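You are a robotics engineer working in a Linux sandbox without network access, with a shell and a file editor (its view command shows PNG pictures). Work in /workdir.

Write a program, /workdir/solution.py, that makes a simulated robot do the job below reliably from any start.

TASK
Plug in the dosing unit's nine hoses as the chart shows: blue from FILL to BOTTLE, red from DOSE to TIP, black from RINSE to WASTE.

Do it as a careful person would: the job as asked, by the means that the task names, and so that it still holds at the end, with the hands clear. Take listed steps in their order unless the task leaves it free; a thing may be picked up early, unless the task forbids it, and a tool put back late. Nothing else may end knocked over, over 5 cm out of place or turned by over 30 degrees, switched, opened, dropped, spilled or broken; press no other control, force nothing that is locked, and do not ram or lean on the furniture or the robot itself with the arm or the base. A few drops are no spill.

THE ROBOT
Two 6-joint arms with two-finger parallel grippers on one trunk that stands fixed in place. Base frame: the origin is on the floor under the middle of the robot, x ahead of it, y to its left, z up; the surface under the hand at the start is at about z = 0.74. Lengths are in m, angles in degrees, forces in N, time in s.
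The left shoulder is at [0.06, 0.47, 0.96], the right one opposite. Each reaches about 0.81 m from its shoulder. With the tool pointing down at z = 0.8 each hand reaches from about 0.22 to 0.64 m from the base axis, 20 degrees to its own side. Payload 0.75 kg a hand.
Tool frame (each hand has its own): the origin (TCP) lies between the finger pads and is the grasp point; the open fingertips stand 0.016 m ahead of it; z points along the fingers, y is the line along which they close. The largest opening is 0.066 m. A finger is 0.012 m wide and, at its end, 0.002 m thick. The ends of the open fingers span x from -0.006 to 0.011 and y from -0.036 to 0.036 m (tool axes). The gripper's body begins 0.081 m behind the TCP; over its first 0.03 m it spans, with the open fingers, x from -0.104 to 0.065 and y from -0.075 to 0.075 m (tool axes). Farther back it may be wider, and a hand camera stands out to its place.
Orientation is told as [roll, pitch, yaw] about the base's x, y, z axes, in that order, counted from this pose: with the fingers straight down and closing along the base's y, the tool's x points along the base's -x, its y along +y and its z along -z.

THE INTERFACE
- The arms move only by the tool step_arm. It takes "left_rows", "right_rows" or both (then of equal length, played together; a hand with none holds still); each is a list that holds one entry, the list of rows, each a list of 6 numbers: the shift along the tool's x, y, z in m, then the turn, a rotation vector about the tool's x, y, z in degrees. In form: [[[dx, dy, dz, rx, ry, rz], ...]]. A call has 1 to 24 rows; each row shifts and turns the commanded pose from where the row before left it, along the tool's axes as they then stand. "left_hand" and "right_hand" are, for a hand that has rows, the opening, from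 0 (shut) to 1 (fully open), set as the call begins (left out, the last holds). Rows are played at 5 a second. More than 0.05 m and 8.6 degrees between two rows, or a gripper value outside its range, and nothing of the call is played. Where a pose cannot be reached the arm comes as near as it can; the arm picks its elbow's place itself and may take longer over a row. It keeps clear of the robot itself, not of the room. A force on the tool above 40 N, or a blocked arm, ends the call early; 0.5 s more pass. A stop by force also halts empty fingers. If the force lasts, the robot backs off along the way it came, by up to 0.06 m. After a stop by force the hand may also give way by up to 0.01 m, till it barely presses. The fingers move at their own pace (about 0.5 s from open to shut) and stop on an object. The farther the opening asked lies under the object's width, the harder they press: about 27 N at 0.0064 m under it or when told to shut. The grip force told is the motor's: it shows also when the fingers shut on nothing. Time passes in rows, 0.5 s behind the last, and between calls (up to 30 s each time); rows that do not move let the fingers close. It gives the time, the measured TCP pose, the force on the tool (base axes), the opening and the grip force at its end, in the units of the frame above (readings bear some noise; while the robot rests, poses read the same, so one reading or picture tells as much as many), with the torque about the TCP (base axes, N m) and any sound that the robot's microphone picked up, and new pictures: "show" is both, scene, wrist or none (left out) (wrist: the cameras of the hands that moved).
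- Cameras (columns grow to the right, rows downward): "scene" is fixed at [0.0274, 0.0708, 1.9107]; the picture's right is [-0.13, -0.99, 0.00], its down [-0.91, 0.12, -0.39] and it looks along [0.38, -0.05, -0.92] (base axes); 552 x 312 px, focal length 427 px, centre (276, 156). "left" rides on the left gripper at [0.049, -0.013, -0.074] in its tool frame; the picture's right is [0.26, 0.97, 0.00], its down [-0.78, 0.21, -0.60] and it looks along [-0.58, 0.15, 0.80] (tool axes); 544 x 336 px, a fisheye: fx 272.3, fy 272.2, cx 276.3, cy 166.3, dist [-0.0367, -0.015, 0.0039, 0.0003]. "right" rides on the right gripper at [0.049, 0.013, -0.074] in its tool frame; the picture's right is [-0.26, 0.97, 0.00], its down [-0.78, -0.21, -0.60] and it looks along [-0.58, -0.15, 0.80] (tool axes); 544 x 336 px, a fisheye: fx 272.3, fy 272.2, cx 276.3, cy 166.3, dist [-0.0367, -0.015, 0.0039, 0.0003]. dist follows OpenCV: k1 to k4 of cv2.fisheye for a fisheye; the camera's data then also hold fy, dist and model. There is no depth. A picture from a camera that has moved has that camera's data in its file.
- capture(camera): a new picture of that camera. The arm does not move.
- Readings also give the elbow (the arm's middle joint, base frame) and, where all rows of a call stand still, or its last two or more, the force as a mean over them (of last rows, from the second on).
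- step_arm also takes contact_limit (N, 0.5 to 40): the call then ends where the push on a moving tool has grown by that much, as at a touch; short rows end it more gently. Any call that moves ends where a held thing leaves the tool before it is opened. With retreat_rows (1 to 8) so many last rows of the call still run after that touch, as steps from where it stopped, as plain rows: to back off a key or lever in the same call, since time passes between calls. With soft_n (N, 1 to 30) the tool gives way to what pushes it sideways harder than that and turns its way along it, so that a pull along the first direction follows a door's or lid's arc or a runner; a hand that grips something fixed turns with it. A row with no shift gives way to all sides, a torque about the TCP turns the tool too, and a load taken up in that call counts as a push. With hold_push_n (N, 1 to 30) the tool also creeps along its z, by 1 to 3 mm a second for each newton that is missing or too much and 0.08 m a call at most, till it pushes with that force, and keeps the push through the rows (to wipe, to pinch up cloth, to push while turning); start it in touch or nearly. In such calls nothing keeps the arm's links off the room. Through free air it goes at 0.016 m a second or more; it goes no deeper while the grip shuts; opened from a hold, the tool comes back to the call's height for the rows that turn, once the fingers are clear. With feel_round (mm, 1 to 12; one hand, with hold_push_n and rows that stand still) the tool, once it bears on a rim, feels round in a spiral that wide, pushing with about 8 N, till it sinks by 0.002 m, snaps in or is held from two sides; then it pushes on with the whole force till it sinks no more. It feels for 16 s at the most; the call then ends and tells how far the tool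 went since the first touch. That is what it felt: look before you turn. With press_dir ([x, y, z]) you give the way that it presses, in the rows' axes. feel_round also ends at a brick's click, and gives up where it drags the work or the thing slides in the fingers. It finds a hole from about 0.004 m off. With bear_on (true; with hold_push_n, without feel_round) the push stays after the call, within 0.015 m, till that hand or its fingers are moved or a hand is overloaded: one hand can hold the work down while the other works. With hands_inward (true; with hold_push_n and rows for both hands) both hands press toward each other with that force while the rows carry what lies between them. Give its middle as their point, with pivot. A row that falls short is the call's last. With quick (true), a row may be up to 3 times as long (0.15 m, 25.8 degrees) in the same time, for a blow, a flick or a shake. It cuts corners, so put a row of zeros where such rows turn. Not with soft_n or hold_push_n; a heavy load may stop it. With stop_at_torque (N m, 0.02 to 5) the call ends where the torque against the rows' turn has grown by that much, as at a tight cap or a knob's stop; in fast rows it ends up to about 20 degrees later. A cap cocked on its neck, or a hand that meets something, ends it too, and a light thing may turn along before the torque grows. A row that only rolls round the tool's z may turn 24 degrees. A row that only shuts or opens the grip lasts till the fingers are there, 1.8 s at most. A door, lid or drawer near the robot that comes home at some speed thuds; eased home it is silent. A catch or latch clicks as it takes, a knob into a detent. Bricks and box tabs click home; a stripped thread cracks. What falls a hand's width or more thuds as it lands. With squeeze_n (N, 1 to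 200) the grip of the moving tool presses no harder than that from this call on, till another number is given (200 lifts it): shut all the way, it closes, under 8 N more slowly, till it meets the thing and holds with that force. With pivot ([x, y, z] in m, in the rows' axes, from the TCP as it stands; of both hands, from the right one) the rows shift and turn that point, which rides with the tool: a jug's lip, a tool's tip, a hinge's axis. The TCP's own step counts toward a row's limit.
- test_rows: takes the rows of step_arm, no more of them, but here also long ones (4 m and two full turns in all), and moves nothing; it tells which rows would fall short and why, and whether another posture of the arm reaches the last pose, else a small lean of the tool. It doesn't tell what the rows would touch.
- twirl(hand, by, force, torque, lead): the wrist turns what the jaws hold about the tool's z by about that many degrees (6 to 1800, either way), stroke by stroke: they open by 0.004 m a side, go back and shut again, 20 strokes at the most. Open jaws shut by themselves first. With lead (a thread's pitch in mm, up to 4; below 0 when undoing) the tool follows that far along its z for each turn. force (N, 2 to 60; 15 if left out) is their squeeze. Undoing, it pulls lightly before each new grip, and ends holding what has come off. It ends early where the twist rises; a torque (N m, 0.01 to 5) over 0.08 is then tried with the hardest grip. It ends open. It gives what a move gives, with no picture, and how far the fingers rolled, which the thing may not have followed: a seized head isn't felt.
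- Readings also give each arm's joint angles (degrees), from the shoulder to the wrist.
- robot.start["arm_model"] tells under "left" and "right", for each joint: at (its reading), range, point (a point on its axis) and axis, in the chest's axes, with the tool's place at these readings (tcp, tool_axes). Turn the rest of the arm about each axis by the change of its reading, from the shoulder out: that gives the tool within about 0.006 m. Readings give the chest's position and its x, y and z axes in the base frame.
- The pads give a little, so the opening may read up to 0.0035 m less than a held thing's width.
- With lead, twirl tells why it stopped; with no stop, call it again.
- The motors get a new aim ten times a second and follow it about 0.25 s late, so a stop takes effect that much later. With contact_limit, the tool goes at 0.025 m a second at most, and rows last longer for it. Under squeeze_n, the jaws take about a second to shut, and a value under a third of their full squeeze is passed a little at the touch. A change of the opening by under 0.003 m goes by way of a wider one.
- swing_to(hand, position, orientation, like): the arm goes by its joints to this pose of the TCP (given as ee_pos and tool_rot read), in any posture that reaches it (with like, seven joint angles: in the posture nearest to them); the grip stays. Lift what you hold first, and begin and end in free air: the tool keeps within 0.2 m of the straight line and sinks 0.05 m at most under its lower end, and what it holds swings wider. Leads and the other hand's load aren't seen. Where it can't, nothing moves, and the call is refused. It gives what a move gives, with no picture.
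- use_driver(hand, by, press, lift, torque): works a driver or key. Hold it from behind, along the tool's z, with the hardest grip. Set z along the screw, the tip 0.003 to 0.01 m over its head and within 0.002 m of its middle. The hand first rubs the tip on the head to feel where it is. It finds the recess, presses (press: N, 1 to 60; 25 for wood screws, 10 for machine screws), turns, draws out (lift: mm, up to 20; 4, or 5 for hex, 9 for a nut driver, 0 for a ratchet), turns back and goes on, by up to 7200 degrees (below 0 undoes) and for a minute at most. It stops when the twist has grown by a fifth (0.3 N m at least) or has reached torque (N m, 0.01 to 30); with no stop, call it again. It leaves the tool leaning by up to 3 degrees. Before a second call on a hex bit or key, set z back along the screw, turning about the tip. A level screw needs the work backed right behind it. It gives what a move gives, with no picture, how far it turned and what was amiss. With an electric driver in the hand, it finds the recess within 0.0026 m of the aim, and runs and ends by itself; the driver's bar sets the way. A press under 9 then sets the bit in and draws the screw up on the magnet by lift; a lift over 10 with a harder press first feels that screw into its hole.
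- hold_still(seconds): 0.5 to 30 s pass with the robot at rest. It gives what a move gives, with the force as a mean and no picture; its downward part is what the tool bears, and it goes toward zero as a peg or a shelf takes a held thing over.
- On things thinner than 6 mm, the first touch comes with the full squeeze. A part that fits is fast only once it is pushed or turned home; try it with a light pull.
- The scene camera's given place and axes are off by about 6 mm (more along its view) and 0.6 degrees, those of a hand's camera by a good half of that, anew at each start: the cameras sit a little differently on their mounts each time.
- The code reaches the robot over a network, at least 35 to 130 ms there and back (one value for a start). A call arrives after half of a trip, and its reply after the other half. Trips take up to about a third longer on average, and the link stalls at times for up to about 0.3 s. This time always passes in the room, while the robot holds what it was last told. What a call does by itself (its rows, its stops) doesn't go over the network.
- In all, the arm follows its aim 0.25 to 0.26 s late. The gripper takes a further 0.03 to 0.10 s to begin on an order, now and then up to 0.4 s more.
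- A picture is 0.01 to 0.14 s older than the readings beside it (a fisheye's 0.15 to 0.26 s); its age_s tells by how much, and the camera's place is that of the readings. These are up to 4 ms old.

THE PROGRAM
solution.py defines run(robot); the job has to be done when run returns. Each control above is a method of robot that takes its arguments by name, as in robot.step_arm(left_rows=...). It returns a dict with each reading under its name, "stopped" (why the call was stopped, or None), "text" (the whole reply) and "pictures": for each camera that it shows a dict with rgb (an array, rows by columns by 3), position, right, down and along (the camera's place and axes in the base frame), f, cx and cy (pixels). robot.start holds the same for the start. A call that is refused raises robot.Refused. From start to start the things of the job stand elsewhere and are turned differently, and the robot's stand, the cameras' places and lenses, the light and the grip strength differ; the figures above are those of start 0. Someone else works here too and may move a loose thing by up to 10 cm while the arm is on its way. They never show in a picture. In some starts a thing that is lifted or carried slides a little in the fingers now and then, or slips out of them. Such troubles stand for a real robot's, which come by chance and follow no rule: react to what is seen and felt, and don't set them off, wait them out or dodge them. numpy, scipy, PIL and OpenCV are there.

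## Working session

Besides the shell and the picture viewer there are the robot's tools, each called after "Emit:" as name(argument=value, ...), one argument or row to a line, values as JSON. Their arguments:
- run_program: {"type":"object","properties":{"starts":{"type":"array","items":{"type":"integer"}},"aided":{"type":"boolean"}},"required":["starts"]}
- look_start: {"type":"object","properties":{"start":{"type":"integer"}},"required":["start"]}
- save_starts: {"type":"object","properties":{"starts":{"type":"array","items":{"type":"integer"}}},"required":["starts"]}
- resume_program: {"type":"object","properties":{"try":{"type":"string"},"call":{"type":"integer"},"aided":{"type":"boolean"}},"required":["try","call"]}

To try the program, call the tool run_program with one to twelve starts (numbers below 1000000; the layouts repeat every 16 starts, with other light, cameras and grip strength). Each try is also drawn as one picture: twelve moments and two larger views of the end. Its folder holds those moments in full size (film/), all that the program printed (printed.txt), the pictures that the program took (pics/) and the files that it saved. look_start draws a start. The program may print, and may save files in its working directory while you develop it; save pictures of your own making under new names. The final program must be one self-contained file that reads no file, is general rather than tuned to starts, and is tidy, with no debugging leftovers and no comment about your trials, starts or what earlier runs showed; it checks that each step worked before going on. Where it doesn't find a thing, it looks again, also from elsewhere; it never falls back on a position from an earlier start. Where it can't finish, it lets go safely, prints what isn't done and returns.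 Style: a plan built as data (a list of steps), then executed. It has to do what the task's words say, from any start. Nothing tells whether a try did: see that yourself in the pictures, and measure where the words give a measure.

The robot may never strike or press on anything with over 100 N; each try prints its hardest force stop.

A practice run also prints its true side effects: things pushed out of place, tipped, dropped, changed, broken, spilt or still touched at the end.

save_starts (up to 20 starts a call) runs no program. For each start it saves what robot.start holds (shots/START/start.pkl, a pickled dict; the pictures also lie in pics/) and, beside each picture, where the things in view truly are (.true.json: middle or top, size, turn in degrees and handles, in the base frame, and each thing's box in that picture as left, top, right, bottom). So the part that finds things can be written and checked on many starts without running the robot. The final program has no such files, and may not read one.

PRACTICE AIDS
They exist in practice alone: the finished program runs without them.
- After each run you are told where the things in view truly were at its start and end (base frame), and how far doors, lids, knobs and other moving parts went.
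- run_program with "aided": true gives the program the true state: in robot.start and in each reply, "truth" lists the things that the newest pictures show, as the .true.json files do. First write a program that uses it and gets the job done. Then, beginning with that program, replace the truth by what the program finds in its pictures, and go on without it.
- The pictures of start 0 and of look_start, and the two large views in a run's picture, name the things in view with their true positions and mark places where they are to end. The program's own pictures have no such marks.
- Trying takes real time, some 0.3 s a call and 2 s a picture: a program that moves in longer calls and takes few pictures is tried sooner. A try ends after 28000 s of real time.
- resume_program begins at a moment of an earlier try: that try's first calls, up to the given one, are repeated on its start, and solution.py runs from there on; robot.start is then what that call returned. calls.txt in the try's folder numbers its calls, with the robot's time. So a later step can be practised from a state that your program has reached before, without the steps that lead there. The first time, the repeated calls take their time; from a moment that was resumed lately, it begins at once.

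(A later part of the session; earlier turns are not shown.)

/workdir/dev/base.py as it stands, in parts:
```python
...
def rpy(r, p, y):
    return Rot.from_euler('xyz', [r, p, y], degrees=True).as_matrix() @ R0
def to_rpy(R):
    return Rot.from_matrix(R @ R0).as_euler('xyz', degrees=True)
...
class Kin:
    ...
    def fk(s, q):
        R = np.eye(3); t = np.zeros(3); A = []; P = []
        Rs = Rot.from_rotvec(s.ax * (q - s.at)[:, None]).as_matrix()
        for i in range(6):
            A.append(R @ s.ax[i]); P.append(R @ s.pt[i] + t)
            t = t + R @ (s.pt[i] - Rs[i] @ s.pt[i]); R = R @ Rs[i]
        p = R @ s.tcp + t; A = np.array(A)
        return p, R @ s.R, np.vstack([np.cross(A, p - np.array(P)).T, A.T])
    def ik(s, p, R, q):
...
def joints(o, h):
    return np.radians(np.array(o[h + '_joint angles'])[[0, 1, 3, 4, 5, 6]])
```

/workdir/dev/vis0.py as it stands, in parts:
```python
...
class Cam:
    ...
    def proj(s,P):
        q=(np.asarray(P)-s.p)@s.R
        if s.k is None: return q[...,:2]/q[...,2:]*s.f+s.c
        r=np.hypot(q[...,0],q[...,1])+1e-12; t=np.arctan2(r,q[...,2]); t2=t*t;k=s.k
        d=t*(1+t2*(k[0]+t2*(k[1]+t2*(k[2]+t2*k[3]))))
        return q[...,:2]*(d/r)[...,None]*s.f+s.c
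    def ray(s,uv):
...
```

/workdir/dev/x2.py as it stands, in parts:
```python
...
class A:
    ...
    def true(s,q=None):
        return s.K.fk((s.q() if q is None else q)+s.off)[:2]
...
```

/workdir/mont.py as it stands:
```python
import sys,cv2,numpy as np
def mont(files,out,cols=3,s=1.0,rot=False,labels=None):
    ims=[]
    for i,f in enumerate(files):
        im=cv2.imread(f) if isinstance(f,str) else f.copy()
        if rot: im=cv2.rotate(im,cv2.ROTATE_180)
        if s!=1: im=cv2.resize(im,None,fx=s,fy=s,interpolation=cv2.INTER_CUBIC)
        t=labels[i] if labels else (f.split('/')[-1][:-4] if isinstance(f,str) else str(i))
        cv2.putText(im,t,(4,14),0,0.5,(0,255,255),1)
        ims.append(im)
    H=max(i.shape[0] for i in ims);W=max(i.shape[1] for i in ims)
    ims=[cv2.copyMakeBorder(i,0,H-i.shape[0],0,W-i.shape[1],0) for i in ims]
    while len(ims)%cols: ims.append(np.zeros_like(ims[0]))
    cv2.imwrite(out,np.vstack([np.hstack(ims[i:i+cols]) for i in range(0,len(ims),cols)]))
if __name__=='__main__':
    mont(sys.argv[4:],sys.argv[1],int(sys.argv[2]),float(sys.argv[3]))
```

View /workdir/start0/pics/000_scene.png

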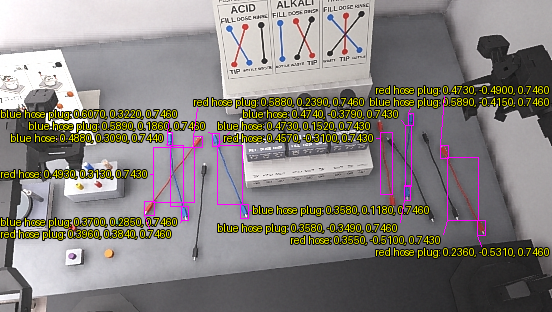

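```bash
cd /workdir && ls runs/004_start0/pics runs/003_start0/pics runs/006_start0/pics | head -120; cat runs/004_start0/calls.txt | cut -c1-200; cat solution.py | tail -50
```

```text
runs/003_start0/pics:
000_left.json
000_left.png
000_right.json
000_right.png
000_scene.json
000_scene.png
001_right.json
001_right.png
001_scene.json
001_scene.png
002_right.json
002_right.png
002_scene.json
002_scene.png
003_right.json
003_right.png
003_scene.json
003_scene.png
004_right.json
004_right.png
004_scene.json
004_scene.png
005_right.json
005_right.png
005_scene.json
005_scene.png
006_right.json
006_right.png
006_scene.json
006_scene.png
007_right.json
007_right.png
007_scene.json
007_scene.png
008_right.json
008_right.png
008_scene.json
008_scene.png
009_right.json
009_right.png
009_scene.json
009_scene.png
010_right.json
010_right.png
010_scene.json
010_scene.png
011_right.json
011_right.png
011_scene.json
011_scene.png
012_right.json
012_right.png
012_scene.json
012_scene.png
013_right.json
013_right.png
013_scene.json
013_scene.png
014_right.json
014_right.png
014_scene.json
014_scene.png
015_right.json
015_right.png
015_scene.json
015_scene.png
016_right.json
016_right.png
016_scene.json
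016_scene.png
017_right.json
017_right.png

runs/004_start0/pics:
000_left.json
000_left.png
000_right.json
000_right.png
000_scene.json
000_scene.png
001_right.json
001_right.png
002_right.json
002_right.png
003_right.json
003_right.png
005_right.json
005_right.png
006_right.json
006_right.png
006_scene.json
006_scene.png
007_right.json
007_right.png
007_scene.json
007_scene.png
008_right.json
008_right.png
008_scene.json
008_scene.png
009_right.json
009_right.png
009_scene.json
009_scene.png
010_right.json
010_right.png
010_scene.json
010_scene.png
011_left.json
011_left.png
011_scene.json
011_scene.png

runs/006_start0/pics:
000_left.json
000_left.png
000_right.json
000_right.png
000_scene.json
1 3.2 s step_arm
2 4.7 s step_arm
3 7.1 s step_arm
4 8.9 s step_arm
5 10.6 s step_arm
6 12.4 s step_arm
7 14.3 s step_arm
8 16.1 s step_arm
9 18.0 s step_arm
10 21.8 s step_arm
        s.qc=q.copy();s.qd=q.copy();s.rep(o,'swing');return o
    def rep(s,o,tag=''):
        q=s.q();p,R=s.true(q);pd,Rd=s.true(s.qd)
        print(len(s.x.log)-1,s.h,tag,'t',o['time'],'p',np.round(p*1000,1),'err',np.round((p-pd)*1000,1),np.round(np.degrees(Rot.from_matrix(R@Rd.T).as_rotvec()),1),'lag',np.degrees(s.qc-q),'F',o[s.h+'_ft_force'],'gap',o[s.h+'_finger_gap'],o['stopped'] or '',[l for l in o['text'].split('\n') if not l.startswith(('left_','right_','chest','time','left joints','right joints','stops so'))])
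    def play(s,Q,hand=None,show=None,tag='',**k):
        rows=[];p0,R0_,_=s.K.fk(s.qc)
        for q in Q:
            p,R,_=s.K.fk(q);rows.append([*map(float,R0_.T@(p-p0)),*map(float,np.degrees(Rot.from_matrix(R0_.T@R).as_rotvec()))]);p0,R0_=p,R
        while rows:
            a={s.h+'_rows':[rows[:24]]};rows=rows[24:]
            if hand is not None:a[s.h+'_hand']=hand
            if show and not rows:a['show']=show
            o=s.x.call('step_arm',**a,**k)
            if o['stopped'] or 'out of reach' in o['text']: break
        s.qc=Q[-1].copy();s.x.cm[len(s.x.log)-1]=(s.h,s.qc.copy(),s.qd.copy());s.rep(o,tag)
        if 'out of reach' in o['text'] or (o['stopped'] and 'passed' in o['stopped']): raise RuntimeError('halt')
        return o
    def line(s,p,R,v=.025,w=6,ff=0,still=0,ease=True,**k):
        p=np.array(p,float);p0,R0_=s.true(s.qd);rv=Rot.from_matrix(R0_.T@R).as_rotvec()
        n=max(1,int(np.ceil((1.5 if ease else 1)*max(np.linalg.norm(p-p0)/v,np.degrees(np.linalg.norm(rv))/w)-1e-6)));Q=[];q=s.qd
        for t in np.arange(1,n+1)/n:
            if ease:t=t*t*(3-2*t)
            q=s.ik(p0+t*(p-p0),R0_@Rot.from_rotvec(rv*t).as_matrix(),q);Q.append(q+ff)
        s.qd=q
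        return s.play(Q+[Q[-1]]*still,**k)
def run(robot):
    x=X(robot);x.cm={}
    try:
        a=A(x,'right',[0.18,0.41,-0.33,-3.24,-0.53,1.05]);face=0.4345
        R=rpy(0,-20,0)
        a.swing(a.ik([.36,-.25,.92],R))
        for y in (-0.235,-0.08):
            a.line([.36,y,.85],R,show='wrist',hand=0.2)
            a.line([.37,y,.79],R,show='wrist')
            for i in range(3):
                a.line([.40,y,.79],R,v=(.008,.008,.004)[i],ease=False,tag='app')
                a.line([.37,y,.79],R,v=.015,tag='back')
            a.line([.39,y,.79],R,v=.008,ease=False,tag='app')
            for i in range(6): a.line([.392+.002*i,y,.79],R,tag='step')
            a.line([.39,y+.02,.775],R,hand=0.0)
            for d in (-.005,0,.005,.01,.015,.02,.01,0): a.line([face-.01+d,y+.02,.775],R,v=.005,tag='push %g'%d)
            a.line([.38,y+.02,.775],R)
            for d in (.005,0,-.005,-.01,-.015,-.02,-.01,0): a.line([.38,y+.02,.757+d],R,v=.005,tag='down %g'%d)
            a.line([.37,y,.83],R)
        a.swing(a.ik([.37,-.08,.85],R))
        a.swing(a.qd+.002)
        a.swing(a.ik([.33,-.3,1.0],rpy(0,-20,170)))
        a.swing(a.ik([.33,-.3,1.0],rpy(0,-20,0),np.radians([30,0,100,-20,60,40])))
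    finally:
        x.save(); pickle.dump(x.cm,open('cm.pkl','wb'))
```

```bash
cd /workdir && python3 mont.py v/a.png 3 1 runs/004_start0/pics/00{2,3,5,6,7,8,9}_right.png runs/004_start0/pics/010_right.png runs/004_start0/pics/010_scene.png; python3 mont.py v/b.png 3 1 runs/003_start0/pics/0{03,04,05,06,07,08,09,10,11,12,13,14}_right.png
```

```text
(no output)
```

View /workdir/v/a.png

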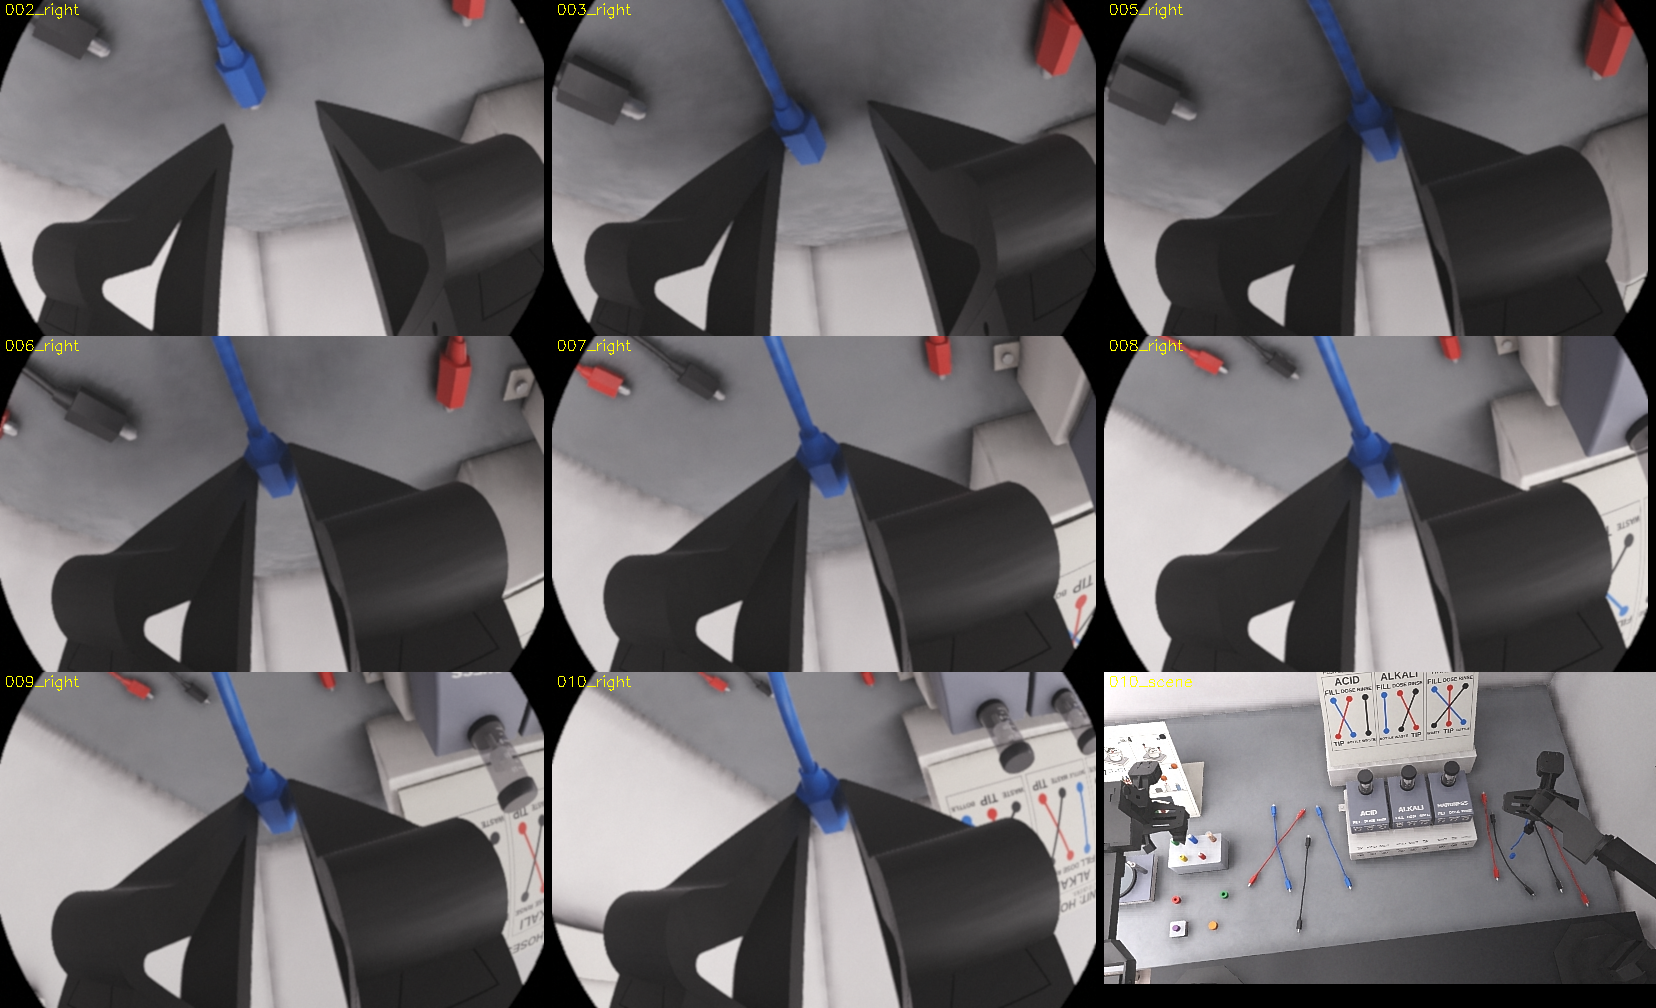

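View /workdir/v/b.png

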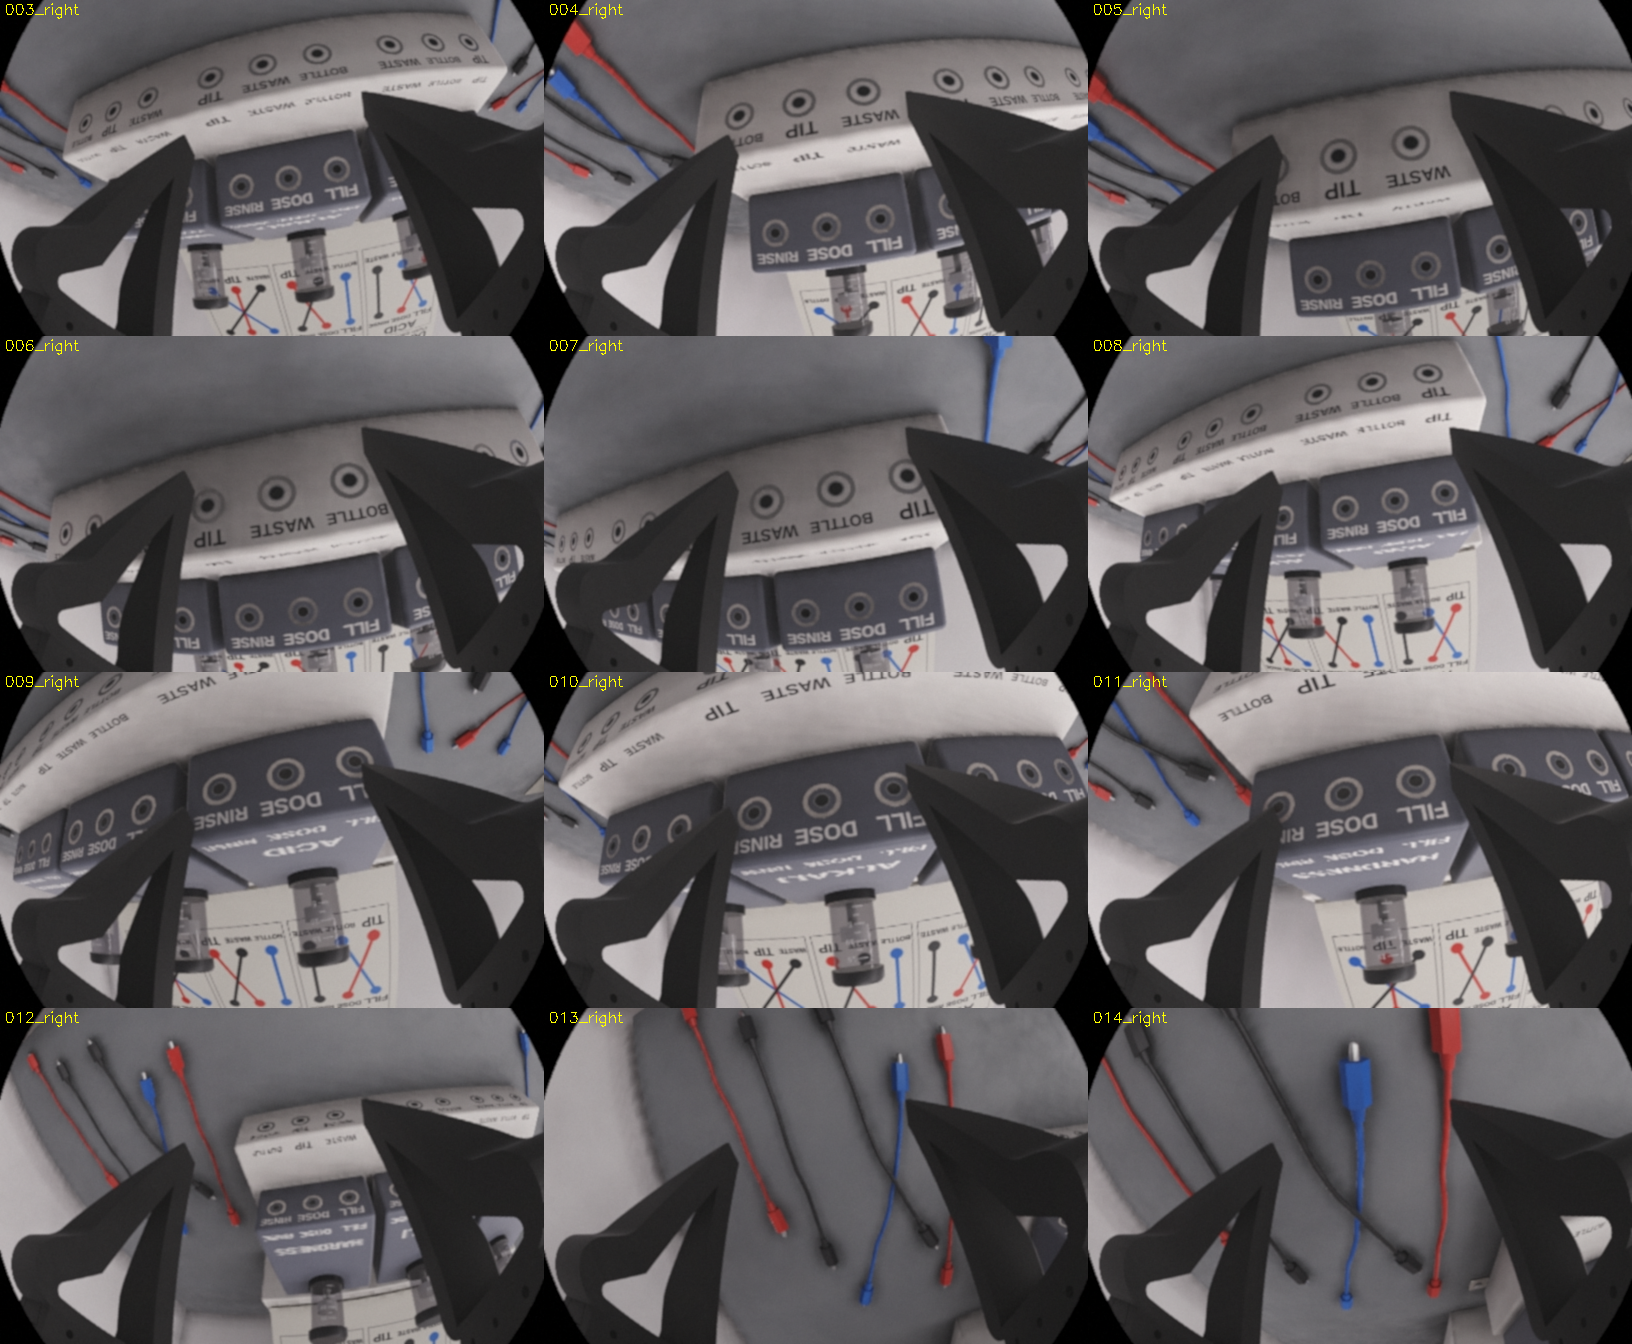

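```bash
mkdir -p /workdir/v && cd /workdir && cat > t8.py <<'EOF'
import sys; sys.path.insert(0,'dev')
from rings0 import *
from base import *
from mont import mont
np.set_printoptions(linewidth=220,suppress=True,precision=2)
def toolcam(o,h):
    c=Cam(o['pictures'][h]);R=rpy(*o[h+'_tool_rot']);p=np.array(o[h+'_ee_pos'])
    return Cam(c.pic,R.T@c.R,R.T@(c.p-p))
def cam(L,i):
    o=L[i][2];K=Kin(L[0][2]['arm_model']['right']);t=toolcam(o,'right')
    q=K.ik(np.array(o['right_ee_pos']),rpy(*o['right_tool_rot']),joints(o,'right'))
    p,R,_=K.fk(q+np.radians([1.7,0.41,-0.33,-3.24,-0.53,1.05]));return Cam(t.pic,R@t.R,p+R@(t.p+[-.0014,.0007,.0045])),p,R
L=pickle.load(open('runs/004_start0/log.pkl','rb'))
ims=[]
for i,(n,a,o) in enumerate(L):
    if i and 'right' in o.get('pictures',{}):
        c,p,R=cam(L,i);print(i,p*1000,to_rpy(R),o['right_finger_gap'],[ (t['name'],t.get('middle')) for t in o.get('truth',[]) if t['name']=='blue hose plug'])
for i in (1,2,3,4):
    im=L[i][2]['pictures']['right']['rgb'][...,::-1]
    ims.append(cv2.resize(im[20:200,170:350],None,fx=4,fy=4,interpolation=cv2.INTER_CUBIC))
L3=pickle.load(open('runs/003_start0/log.pkl','rb'))
ims.append(cv2.resize(L3[14][2]['pictures']['right']['rgb'][0:180,190:370,::-1],None,fx=4,fy=4,interpolation=cv2.INTER_CUBIC))
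ims.append(cv2.resize(L[6][2]['pictures']['right']['rgb'][0:180,0:180,::-1],None,fx=4,fy=4,interpolation=cv2.INTER_CUBIC))
mont(ims,'v/a.png',3,.8)
EOF
python3 t8.py; python3 -c "
import json;d=json.load(open('/workdir/shots/0/pics/000_scene.true.json'));print(json.dumps(d)[:3000])"
```

```text
1 [ 584.89 -404.14  837.22] [ -2.11 -30.71 -12.17] 0.0329 [('blue hose plug', None), ('blue hose plug', None), ('blue hose plug', None), ('blue hose plug', None), ('blue hose plug', None), ('blue hose plug', None)]
2 [ 590.45 -401.41  782.39] [ -1.26 -31.61 -12.37] 0.0329 [('blue hose plug', None), ('blue hose plug', None), ('blue hose plug', None), ('blue hose plug', None), ('blue hose plug', None), ('blue hose plug', None)]
3 [ 588.29 -400.01  757.03] [ -1.19 -31.31 -12.43] 0.0329 [('blue hose plug', None), ('blue hose plug', None), ('blue hose plug', None), ('blue hose plug', None), ('blue hose plug', None), ('blue hose plug', None)]
4 [ 588.07 -399.12  757.34] [ -1.29 -31.31 -12.13] 0.013 [('blue hose plug', None), ('blue hose plug', None), ('blue hose plug', None), ('blue hose plug', None), ('blue hose plug', None), ('blue hose plug', None)]
5 [ 566.66 -391.49  778.03] [ -1.61 -30.27 -11.58] 0.013 [('blue hose plug', None), ('blue hose plug', None), ('blue hose plug', None), ('blue hose plug', None), ('blue hose plug', None), ('blue hose plug', None)]
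6 [ 539.17 -378.02  830.81] [ -1.64 -30.69 -11.89] 0.013 [('blue hose plug', None), ('blue hose plug', None), ('blue hose plug', None), ('blue hose plug', None), ('blue hose plug', None), ('blue hose plug', None)]
7 [ 503.96 -360.76  893.58] [ -1.8  -31.13 -12.04] 0.013 [('blue hose plug', None), ('blue hose plug', None), ('blue hose plug', None), ('blue hose plug', None), ('blue hose plug', None), ('blue hose plug', None)]
8 [ 468.   -344.85  954.85] [ -2.09 -31.61 -12.44] 0.013 [('blue hose plug', None), ('blue hose plug', None), ('blue hose plug', None), ('blue hose plug', None), ('blue hose plug', None)]
9 [ 424.54 -326.39 1023.48] [ -2.82 -31.75 -12.43] 0.013 [('blue hose plug', None), ('blue hose plug', None), ('blue hose plug', None), ('blue hose plug', None), ('blue hose plug', None), ('blue hose plug', None)]
{"time_s": 0.0, "things": [{"name": "blue hose", "centre": [0.473, 0.152, 0.743], "corners": [[0.377, 0.124, 0.746], [0.569, 0.18, 0.746], [0.569, 0.18, 0.746], [0.377, 0.124, 0.746]], "top_z": 0.746, "box": [217, 145, 242, 204]}, {"name": "blue hose plug", "centre": [0.358, 0.118, 0.746], "size": [0.012, 0.014, 0.042], "yaw": -178.0, "tilt": 90, "foot_top_z": [0.74, 0.752], "box": [240, 204, 248, 218]}, {"name": "blue hose plug", "centre": [0.589, 0.186, 0.746], "size": [0.012, 0.014, 0.042], "yaw": -144.0, "tilt": 90, "foot_top_z": [0.74, 0.752], "box": [212, 133, 219, 146]}, {"name": "blue hose", "centre": [0.474, -0.379, 0.743], "corners": [[0.569, -0.409, 0.746], [0.569, -0.409, 0.746], [0.378, -0.352, 0.746], [0.378, -0.352, 0.746]], "top_z": 0.746, "box": [405, 125, 411, 186]}, {"name": "blue hose plug", "centre": [0.358, -0.349, 0.746], "size": [0.012, 0.014, 0.042], "yaw": 132.0, "tilt": 90, "foot_top_z": [0.74, 0.752], "box": [404, 185, 410, 200]},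 {"name": "blue hose plug", "centre": [0.589, -0.415, 0.746], "size": [0.012, 0.014, 0.042], "yaw": 164.0, "tilt": 90, "foot_top_z": [0.74, 0.752], "box": [408, 113, 413, 125]}, {"name": "blue hose", "centre": [0.488, 0.309, 0.744], "corners": [[0.39, 0.289, 0.746], [0.587, 0.321, 0.746], [0.587, 0.321, 0.746], [0.39, 0.289, 0.746]], "top_z": 0.746, "box": [170, 145, 183, 206]}, {"name": "blue hose plug", "centre": [0.37, 0.285, 0.746], "size": [0.012, 0.014, 0.042], "yaw": -137.0, "tilt": 90, "foot_top_z": [0.74, 0.752], "box": [181, 206, 188, 220]}, {"name": "blue hose plug", "centre": [0.607, 0.322, 0.746], "size": [0.012, 0.014, 0.042], "yaw": 175.0, "tilt": 90, "foot_top_z": [0.74, 0.753], "box": [167, 132, 172, 145]}, {"name": "red hose", "centre": [0.355, -0.51, 0.743], "corners": [[0.256, -0.527, 0.746], [0.453, -0.493, 0.746], [0.453, -0.493, 0.746], [0.256, -0.527, 0.746]], "top_z": 0.746, "box": [447, 157, 478, 220]}, {"name": "red hose plug", "centre": [0.236, -0.531, 0.746], "size": [0.012, 0.014, 0.042], "yaw": -177.0, "tilt": 90, "foot_top_z": [0.74, 0.752], "box": [477, 220, 485, 235]}, {"name": "red hose plug", "centre": [0.473, -0.49, 0.746], "size": [0.012, 0.014, 0.042], "yaw": -159.0, "tilt": 90, "foot_top_z": [0.74, 0.752], "box": [440, 145, 448, 158]}, {"name": "red hose", "centre": [0.493, 0.313, 0.743], "corners": [[0.572, 0.252, 0.746], [0.572, 0.252, 0.746], [0.413, 0.372, 0.746], [0.413, 0.372, 0.746]], "top_z": 0.746, "box": [153, 147, 194, 202]}, {"name": "red hose plug", "centre": [0.396, 0.384, 0.746], "size": [0.012, 0.014, 0.042], "yaw": 147.0, "tilt": 90, "foot_top_z": [0.74, 0.752], "box": [144, 201, 154, 215]}, {"name": "red hose plug", "centre": [0.588, 0.239, 0.746], "size": [0.012, 0.014, 0.042], "yaw": 163.0, "tilt": 90, "foot_top_z":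 [0.74, 0.752], "box": [193, 136, 202, 147]}, {"name": "red hose", "centre": [0.457, -0.31, 0.743], "corners": [[0.556, -0.317, 0.746], [0.556, -0.317, 0.746], [0.357, -0.304, 0.746], [0.357, -0.304, 0.746]], "top_z": 0.746
```

View /workdir/v/a.png

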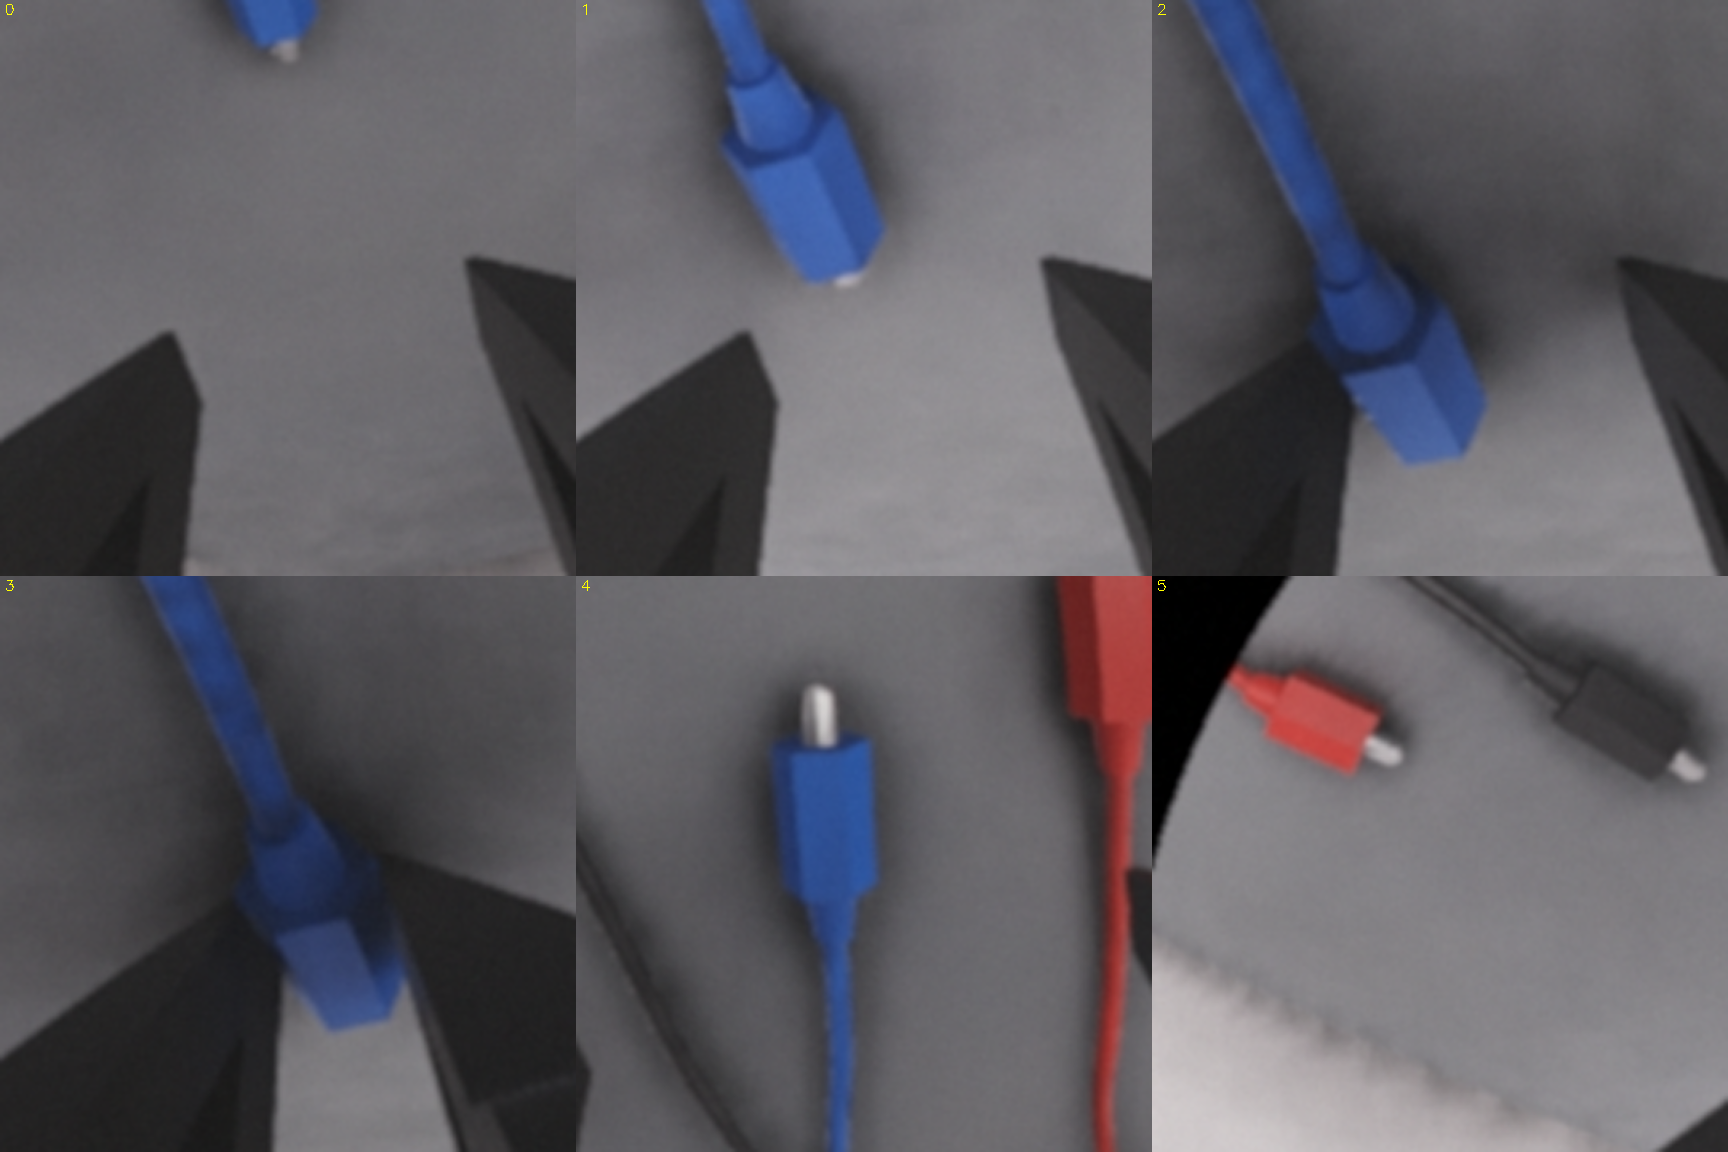

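```bash
cd /workdir && cat > dev/plug0.py <<'EOF'
from vis0 import *
from scipy import ndimage as ndi
DIM=np.array([.012,.012,.00693,.0215,.0026,.021,.004,.003])
def outline(eye,R,p,d=DIM):
    """points, tangents, outward, kind (0 body rim,1 sleeve,2 nose,3 inner edge), plug frame"""
    fr,re,rad,tip,rn,end,r0,r1=d
    e=R.T@(eye-p);out=[]
    a=np.arange(7)*np.pi/3;C=np.c_[0*a,np.cos(a),np.sin(a)]*rad;N=(C[:-1]+C[1:]);N/=np.linalg.norm(N,axis=1)[:,None]
    seen=((e-C[:-1])*N).sum(1)>0;X=np.array([1.,0,0])
    def add(A,B,o,n,k):
        for t in (np.arange(n)+.5)/n*.9+.05: out.append((A+t*(B-A),B-A,o,k))
    for i in range(6):
        if seen[i] or seen[i-1]: add(C[i]-re*X,C[i]+fr*X,C[i],8,3 if seen[i] and seen[i-1] else 0)
        for s,l in ((1,fr),(-1,re)):
            cap=s*e[0]>l
            if seen[i] or cap: add(C[i]+s*l*X,C[i+1]+s*l*X,N[i] if cap else s*X,3,3 if cap and seen[i] else 0)
    w=np.cross(X,e);w/=np.linalg.norm(w);u=np.cross(w,X);u*=np.sign(u@e)
    for s in (1,-1):
        add(-re*X+s*r0*w,-end*X+s*r1*w,s*w,4,1);add(fr*X+s*rn*w,(tip-.002)*X+s*rn*w,s*w,4,2)
    v=X-e*(e@X)/(e@e);v/=np.linalg.norm(v)
    for b in (-.7,0,.7):
        o=np.cos(b)*v+np.sin(b)*w;out.append(((tip-.002)*X+.0022*o,np.cross(o,e),o,2))
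    P,T,O,K=map(np.array,zip(*out))
    # drop what the body hides or what lies in front of it
    t=np.linspace(-.02,.02,41)[None,:,None];D=(e-P);D/=np.linalg.norm(D,axis=1)[:,None];Q=P[:,None]+t*D[:,None]
    body=(Q[...,0]<fr)&(Q[...,0]>-re)&((Q@N.T).max(-1)<rad*.866+.0003);rr=np.hypot(Q[...,1],Q[...,2])
    thin=((Q[...,0]>fr)&(Q[...,0]<tip)&(rr<rn+.0005))|((Q[...,0]<-re)&(rr<r0))
    keep=np.where(K==1,~body.any(1),np.where(K==2,~body[:,21:].any(1),~thin[:,21:].any(1)))
    return P[keep],T[keep],O[keep],K[keep]
def normals(c,R,p,P,T,O):
    W=P@R.T+p;uv=c.proj(W);t=c.proj(W+T@R.T/np.linalg.norm(T,axis=1)[:,None]*1e-4)-uv
    n=t[:,::-1]*[1,-1];n/=np.linalg.norm(n,axis=1)[:,None]
    return W,uv,n*np.sign(((c.proj(W+O@R.T*1e-3)-uv)*n).sum(1))[:,None]
def signals(rgb,colour):
    f=rgb.astype(np.float32);l=np.log(f.mean(2)+10)
    if colour=='black': return -l,l
    k=0 if colour=='red' else 2
    return (f[...,k]-f[...,1]*.5-f[...,2-k]*.5)/100,l
def samp(im,uv):
    uv=uv.astype(np.float32);return cv2.remap(im,uv[...,0],uv[...,1],cv2.INTER_LINEAR)
def yawR(a): return Rot.from_rotvec([0,0,a]).as_matrix()
def search(c,colour,p,yaw,dp,dy,step=.001,ny=9):
    b,l=signals(c.rgb,colour);sg=1.2
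    G=[[ndi.gaussian_filter(m,sg,order=o) for o in ((0,1),(1,0))] for m in (b,l)]
    s=np.arange(-dp,dp+1e-9,step);D=np.stack(np.meshgrid(s,s,[0]),-1).reshape(-1,3);best=(-9,)
    for a in yaw+np.linspace(-dy,dy,ny):
        R=yawR(a);P,T,O,K=outline(c.p,R,p);W,uv,n=normals(c,R,p,P,T,O);q=c.proj(W[None]+D[:,None])
        g=[-(samp(m[0],q)*n[:,0]+samp(m[1],q)*n[:,1]) for m in G]
        v=np.where(K==2,np.tanh(g[1]/.08)*1.5,np.where(K==3,np.tanh(np.abs(g[1])/.03)*.3,np.tanh(g[0]/.05))).sum(1)/np.where(K==2,1.5,np.where(K==3,.3,1)).sum()
        i=v.argmax()
        if v[i]>best[0]: best=(v[i],p+D[i],a)
    return best
def edgepts(c,colour,R,p,w,d=DIM):
    b,l=signals(c.rgb,colour);P,T,O,K=outline(c.p,R,p,d);W,uv,n=normals(c,R,p,P,T,O)
    s=np.arange(-w-3,w+3.01,.5);q=uv[:,None]+n[:,None]*s[None,:,None]
    g=[-2*ndi.gaussian_filter1d(samp(m,q),1.5,axis=1,order=1) for m in (b,l)]
    g=np.where(K[:,None]==2,g[1],np.where(K[:,None]==3,np.abs(g[1]),g[0]));i=g[:,6:-6].argmax(1)+6;r=np.arange(len(i))
    sub=.5*(g[r,i-1]-g[r,i+1])/np.minimum(g[r,i-1]-2*g[r,i]+g[r,i+1],-1e-9);ok=(g[r,i]>.025)&(np.abs(sub)<.6)
    return ok,uv+n*(s[i]+sub.clip(-1,1)*.5)[:,None],n,P,K
def refine(c,colour,pose,x,sig):
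    x0=x.copy()
    for w in (3,2,1.5):
        ok,uv,n,P,K=edgepts(c,colour,*pose(x),w)
        def res(x):
            R,p=pose(x);return np.r_[((c.proj(P[ok]@R.T+p)-uv[ok])*n[ok]).sum(1)/.5,(x-x0)/sig]
        r=least_squares(res,x,loss='cauchy',f_scale=w/1.5,x_scale=sig);x=r.x
    return x,(np.abs(r.fun[:-len(x)])<2).sum()/len(ok),np.sqrt(np.diag(np.linalg.inv(r.jac.T@r.jac)))
def draw(c,R,p,half=60,s=5,colour=None):
    P,T,O,K=outline(c.p,R,p);uv=c.proj(P@R.T+p);m=np.int32(c.proj(p))
    im=cv2.getRectSubPix(c.rgb[...,::-1].copy(),(2*half+1,2*half+1),tuple(map(float,m)));im=np.uint8(255*(im/255.)**.7);im=cv2.resize(im,None,fx=s,fy=s,interpolation=cv2.INTER_CUBIC)
    for u,k in zip(uv,K): cv2.circle(im,tuple(np.int32((u-m+half+.5)*s)),2,[(0,255,0),(0,255,255),(255,0,255),(255,255,0)][k],-1)
    return im
EOF
cat > t9.py <<'EOF'
exec(open('t8.py').read().split("L=pickle")[0])
from plug0 import *
import time
L=pickle.load(open('runs/004_start0/log.pkl','rb'));L3=pickle.load(open('runs/003_start0/log.pkl','rb'))
ims=[]
for LL,i,uv,col,yaw in ((L,1,(250,15),'blue',-14),(L,2,(240,80),'blue',-14),(L,3,(250,137),'blue',-14),(L3,14,(268,75),'blue',165),(L,6,(148,45),'black',30),(L,6,(50,45),'red',20),(L,5,(98,80),'black',30),(L,5,(453,42),'red',0),(L3,13,(283,245),'black',0),(L3,13,(384,228),'black',30),(L3,14,(322,250),'black',30),(L,2,(65,30),'black',30)):
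    c,_,_=cam(LL,i);r=c.ray(uv);p=c.p+r*(.746-c.p[2])/r[2];t=time.time()
    sc,p,a=search(c,col,p,np.radians(yaw),.008,.7,ny=13)
    pose=lambda x:(yawR(x[3]),x[:3])
    x,fr,sd=refine(c,col,pose,np.r_[p,a],np.array([.003,.003,.003,.1]))
    print(i,col,round(sc,2),x[:3]*1000,np.degrees(x[3]).round(1),round(fr,2),sd*[1000,1000,1000,57],round(time.time()-t,2))
    ims.append(draw(c,*pose(x),half=50,s=4))
mont(ims,'v/a.png',4)
EOF
python3 t9.py
```

```text
1 blue 0.62 [ 587.65 -408.81  748.78] -14.3 0.64 [0.74 0.36 1.06 0.52] 0.09
2 blue 0.89 [ 589.43 -409.76  745.02] -14.7 0.85 [0.52 0.28 0.47 0.22] 0.07
3 blue 0.89 [ 589.39 -407.99  745.34] -15.3 0.86 [0.48 0.27 0.32 0.26] 0.07
14 blue 0.89 [ 359.01 -347.53  746.66] 171.6 0.78 [0.28 0.14 0.99 0.27] 0.07
6 black 0.76 [ 524.79 -442.74  743.23] 5.3 0.7 [0.52 0.82 1.02 0.56] 0.07
6 red 0.91 [ 475.74 -485.34  744.88] 9.6 0.67 [0.15 1.09 0.94 0.64] 0.08
5 black 0.76 [ 524.27 -441.82  744.27] 5.0 0.69 [0.18 0.43 0.37 0.39] 0.07
5 red 0.9 [ 576.39 -314.54  745.66] -3.6 0.79 [0.57 0.3  0.46 0.34] 0.07
13 black 0.84 [ 522.28 -443.62  744.37] 6.5 0.81 [1.76 0.57 2.32 0.65] 0.07
13 black 0.87 [ 516.79 -337.31  744.58] 26.5 0.72 [1.59 0.53 2.23 0.63] 0.07
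14 black 0.85 [ 521.08 -337.09  742.65] 26.7 0.87 [2.63 0.18 1.66 0.65] 0.07
2 black 0.53 [ 523.55 -439.52  746.75] 6.2 0.59 [0.13 0.38 0.38 0.32] 0.07
```

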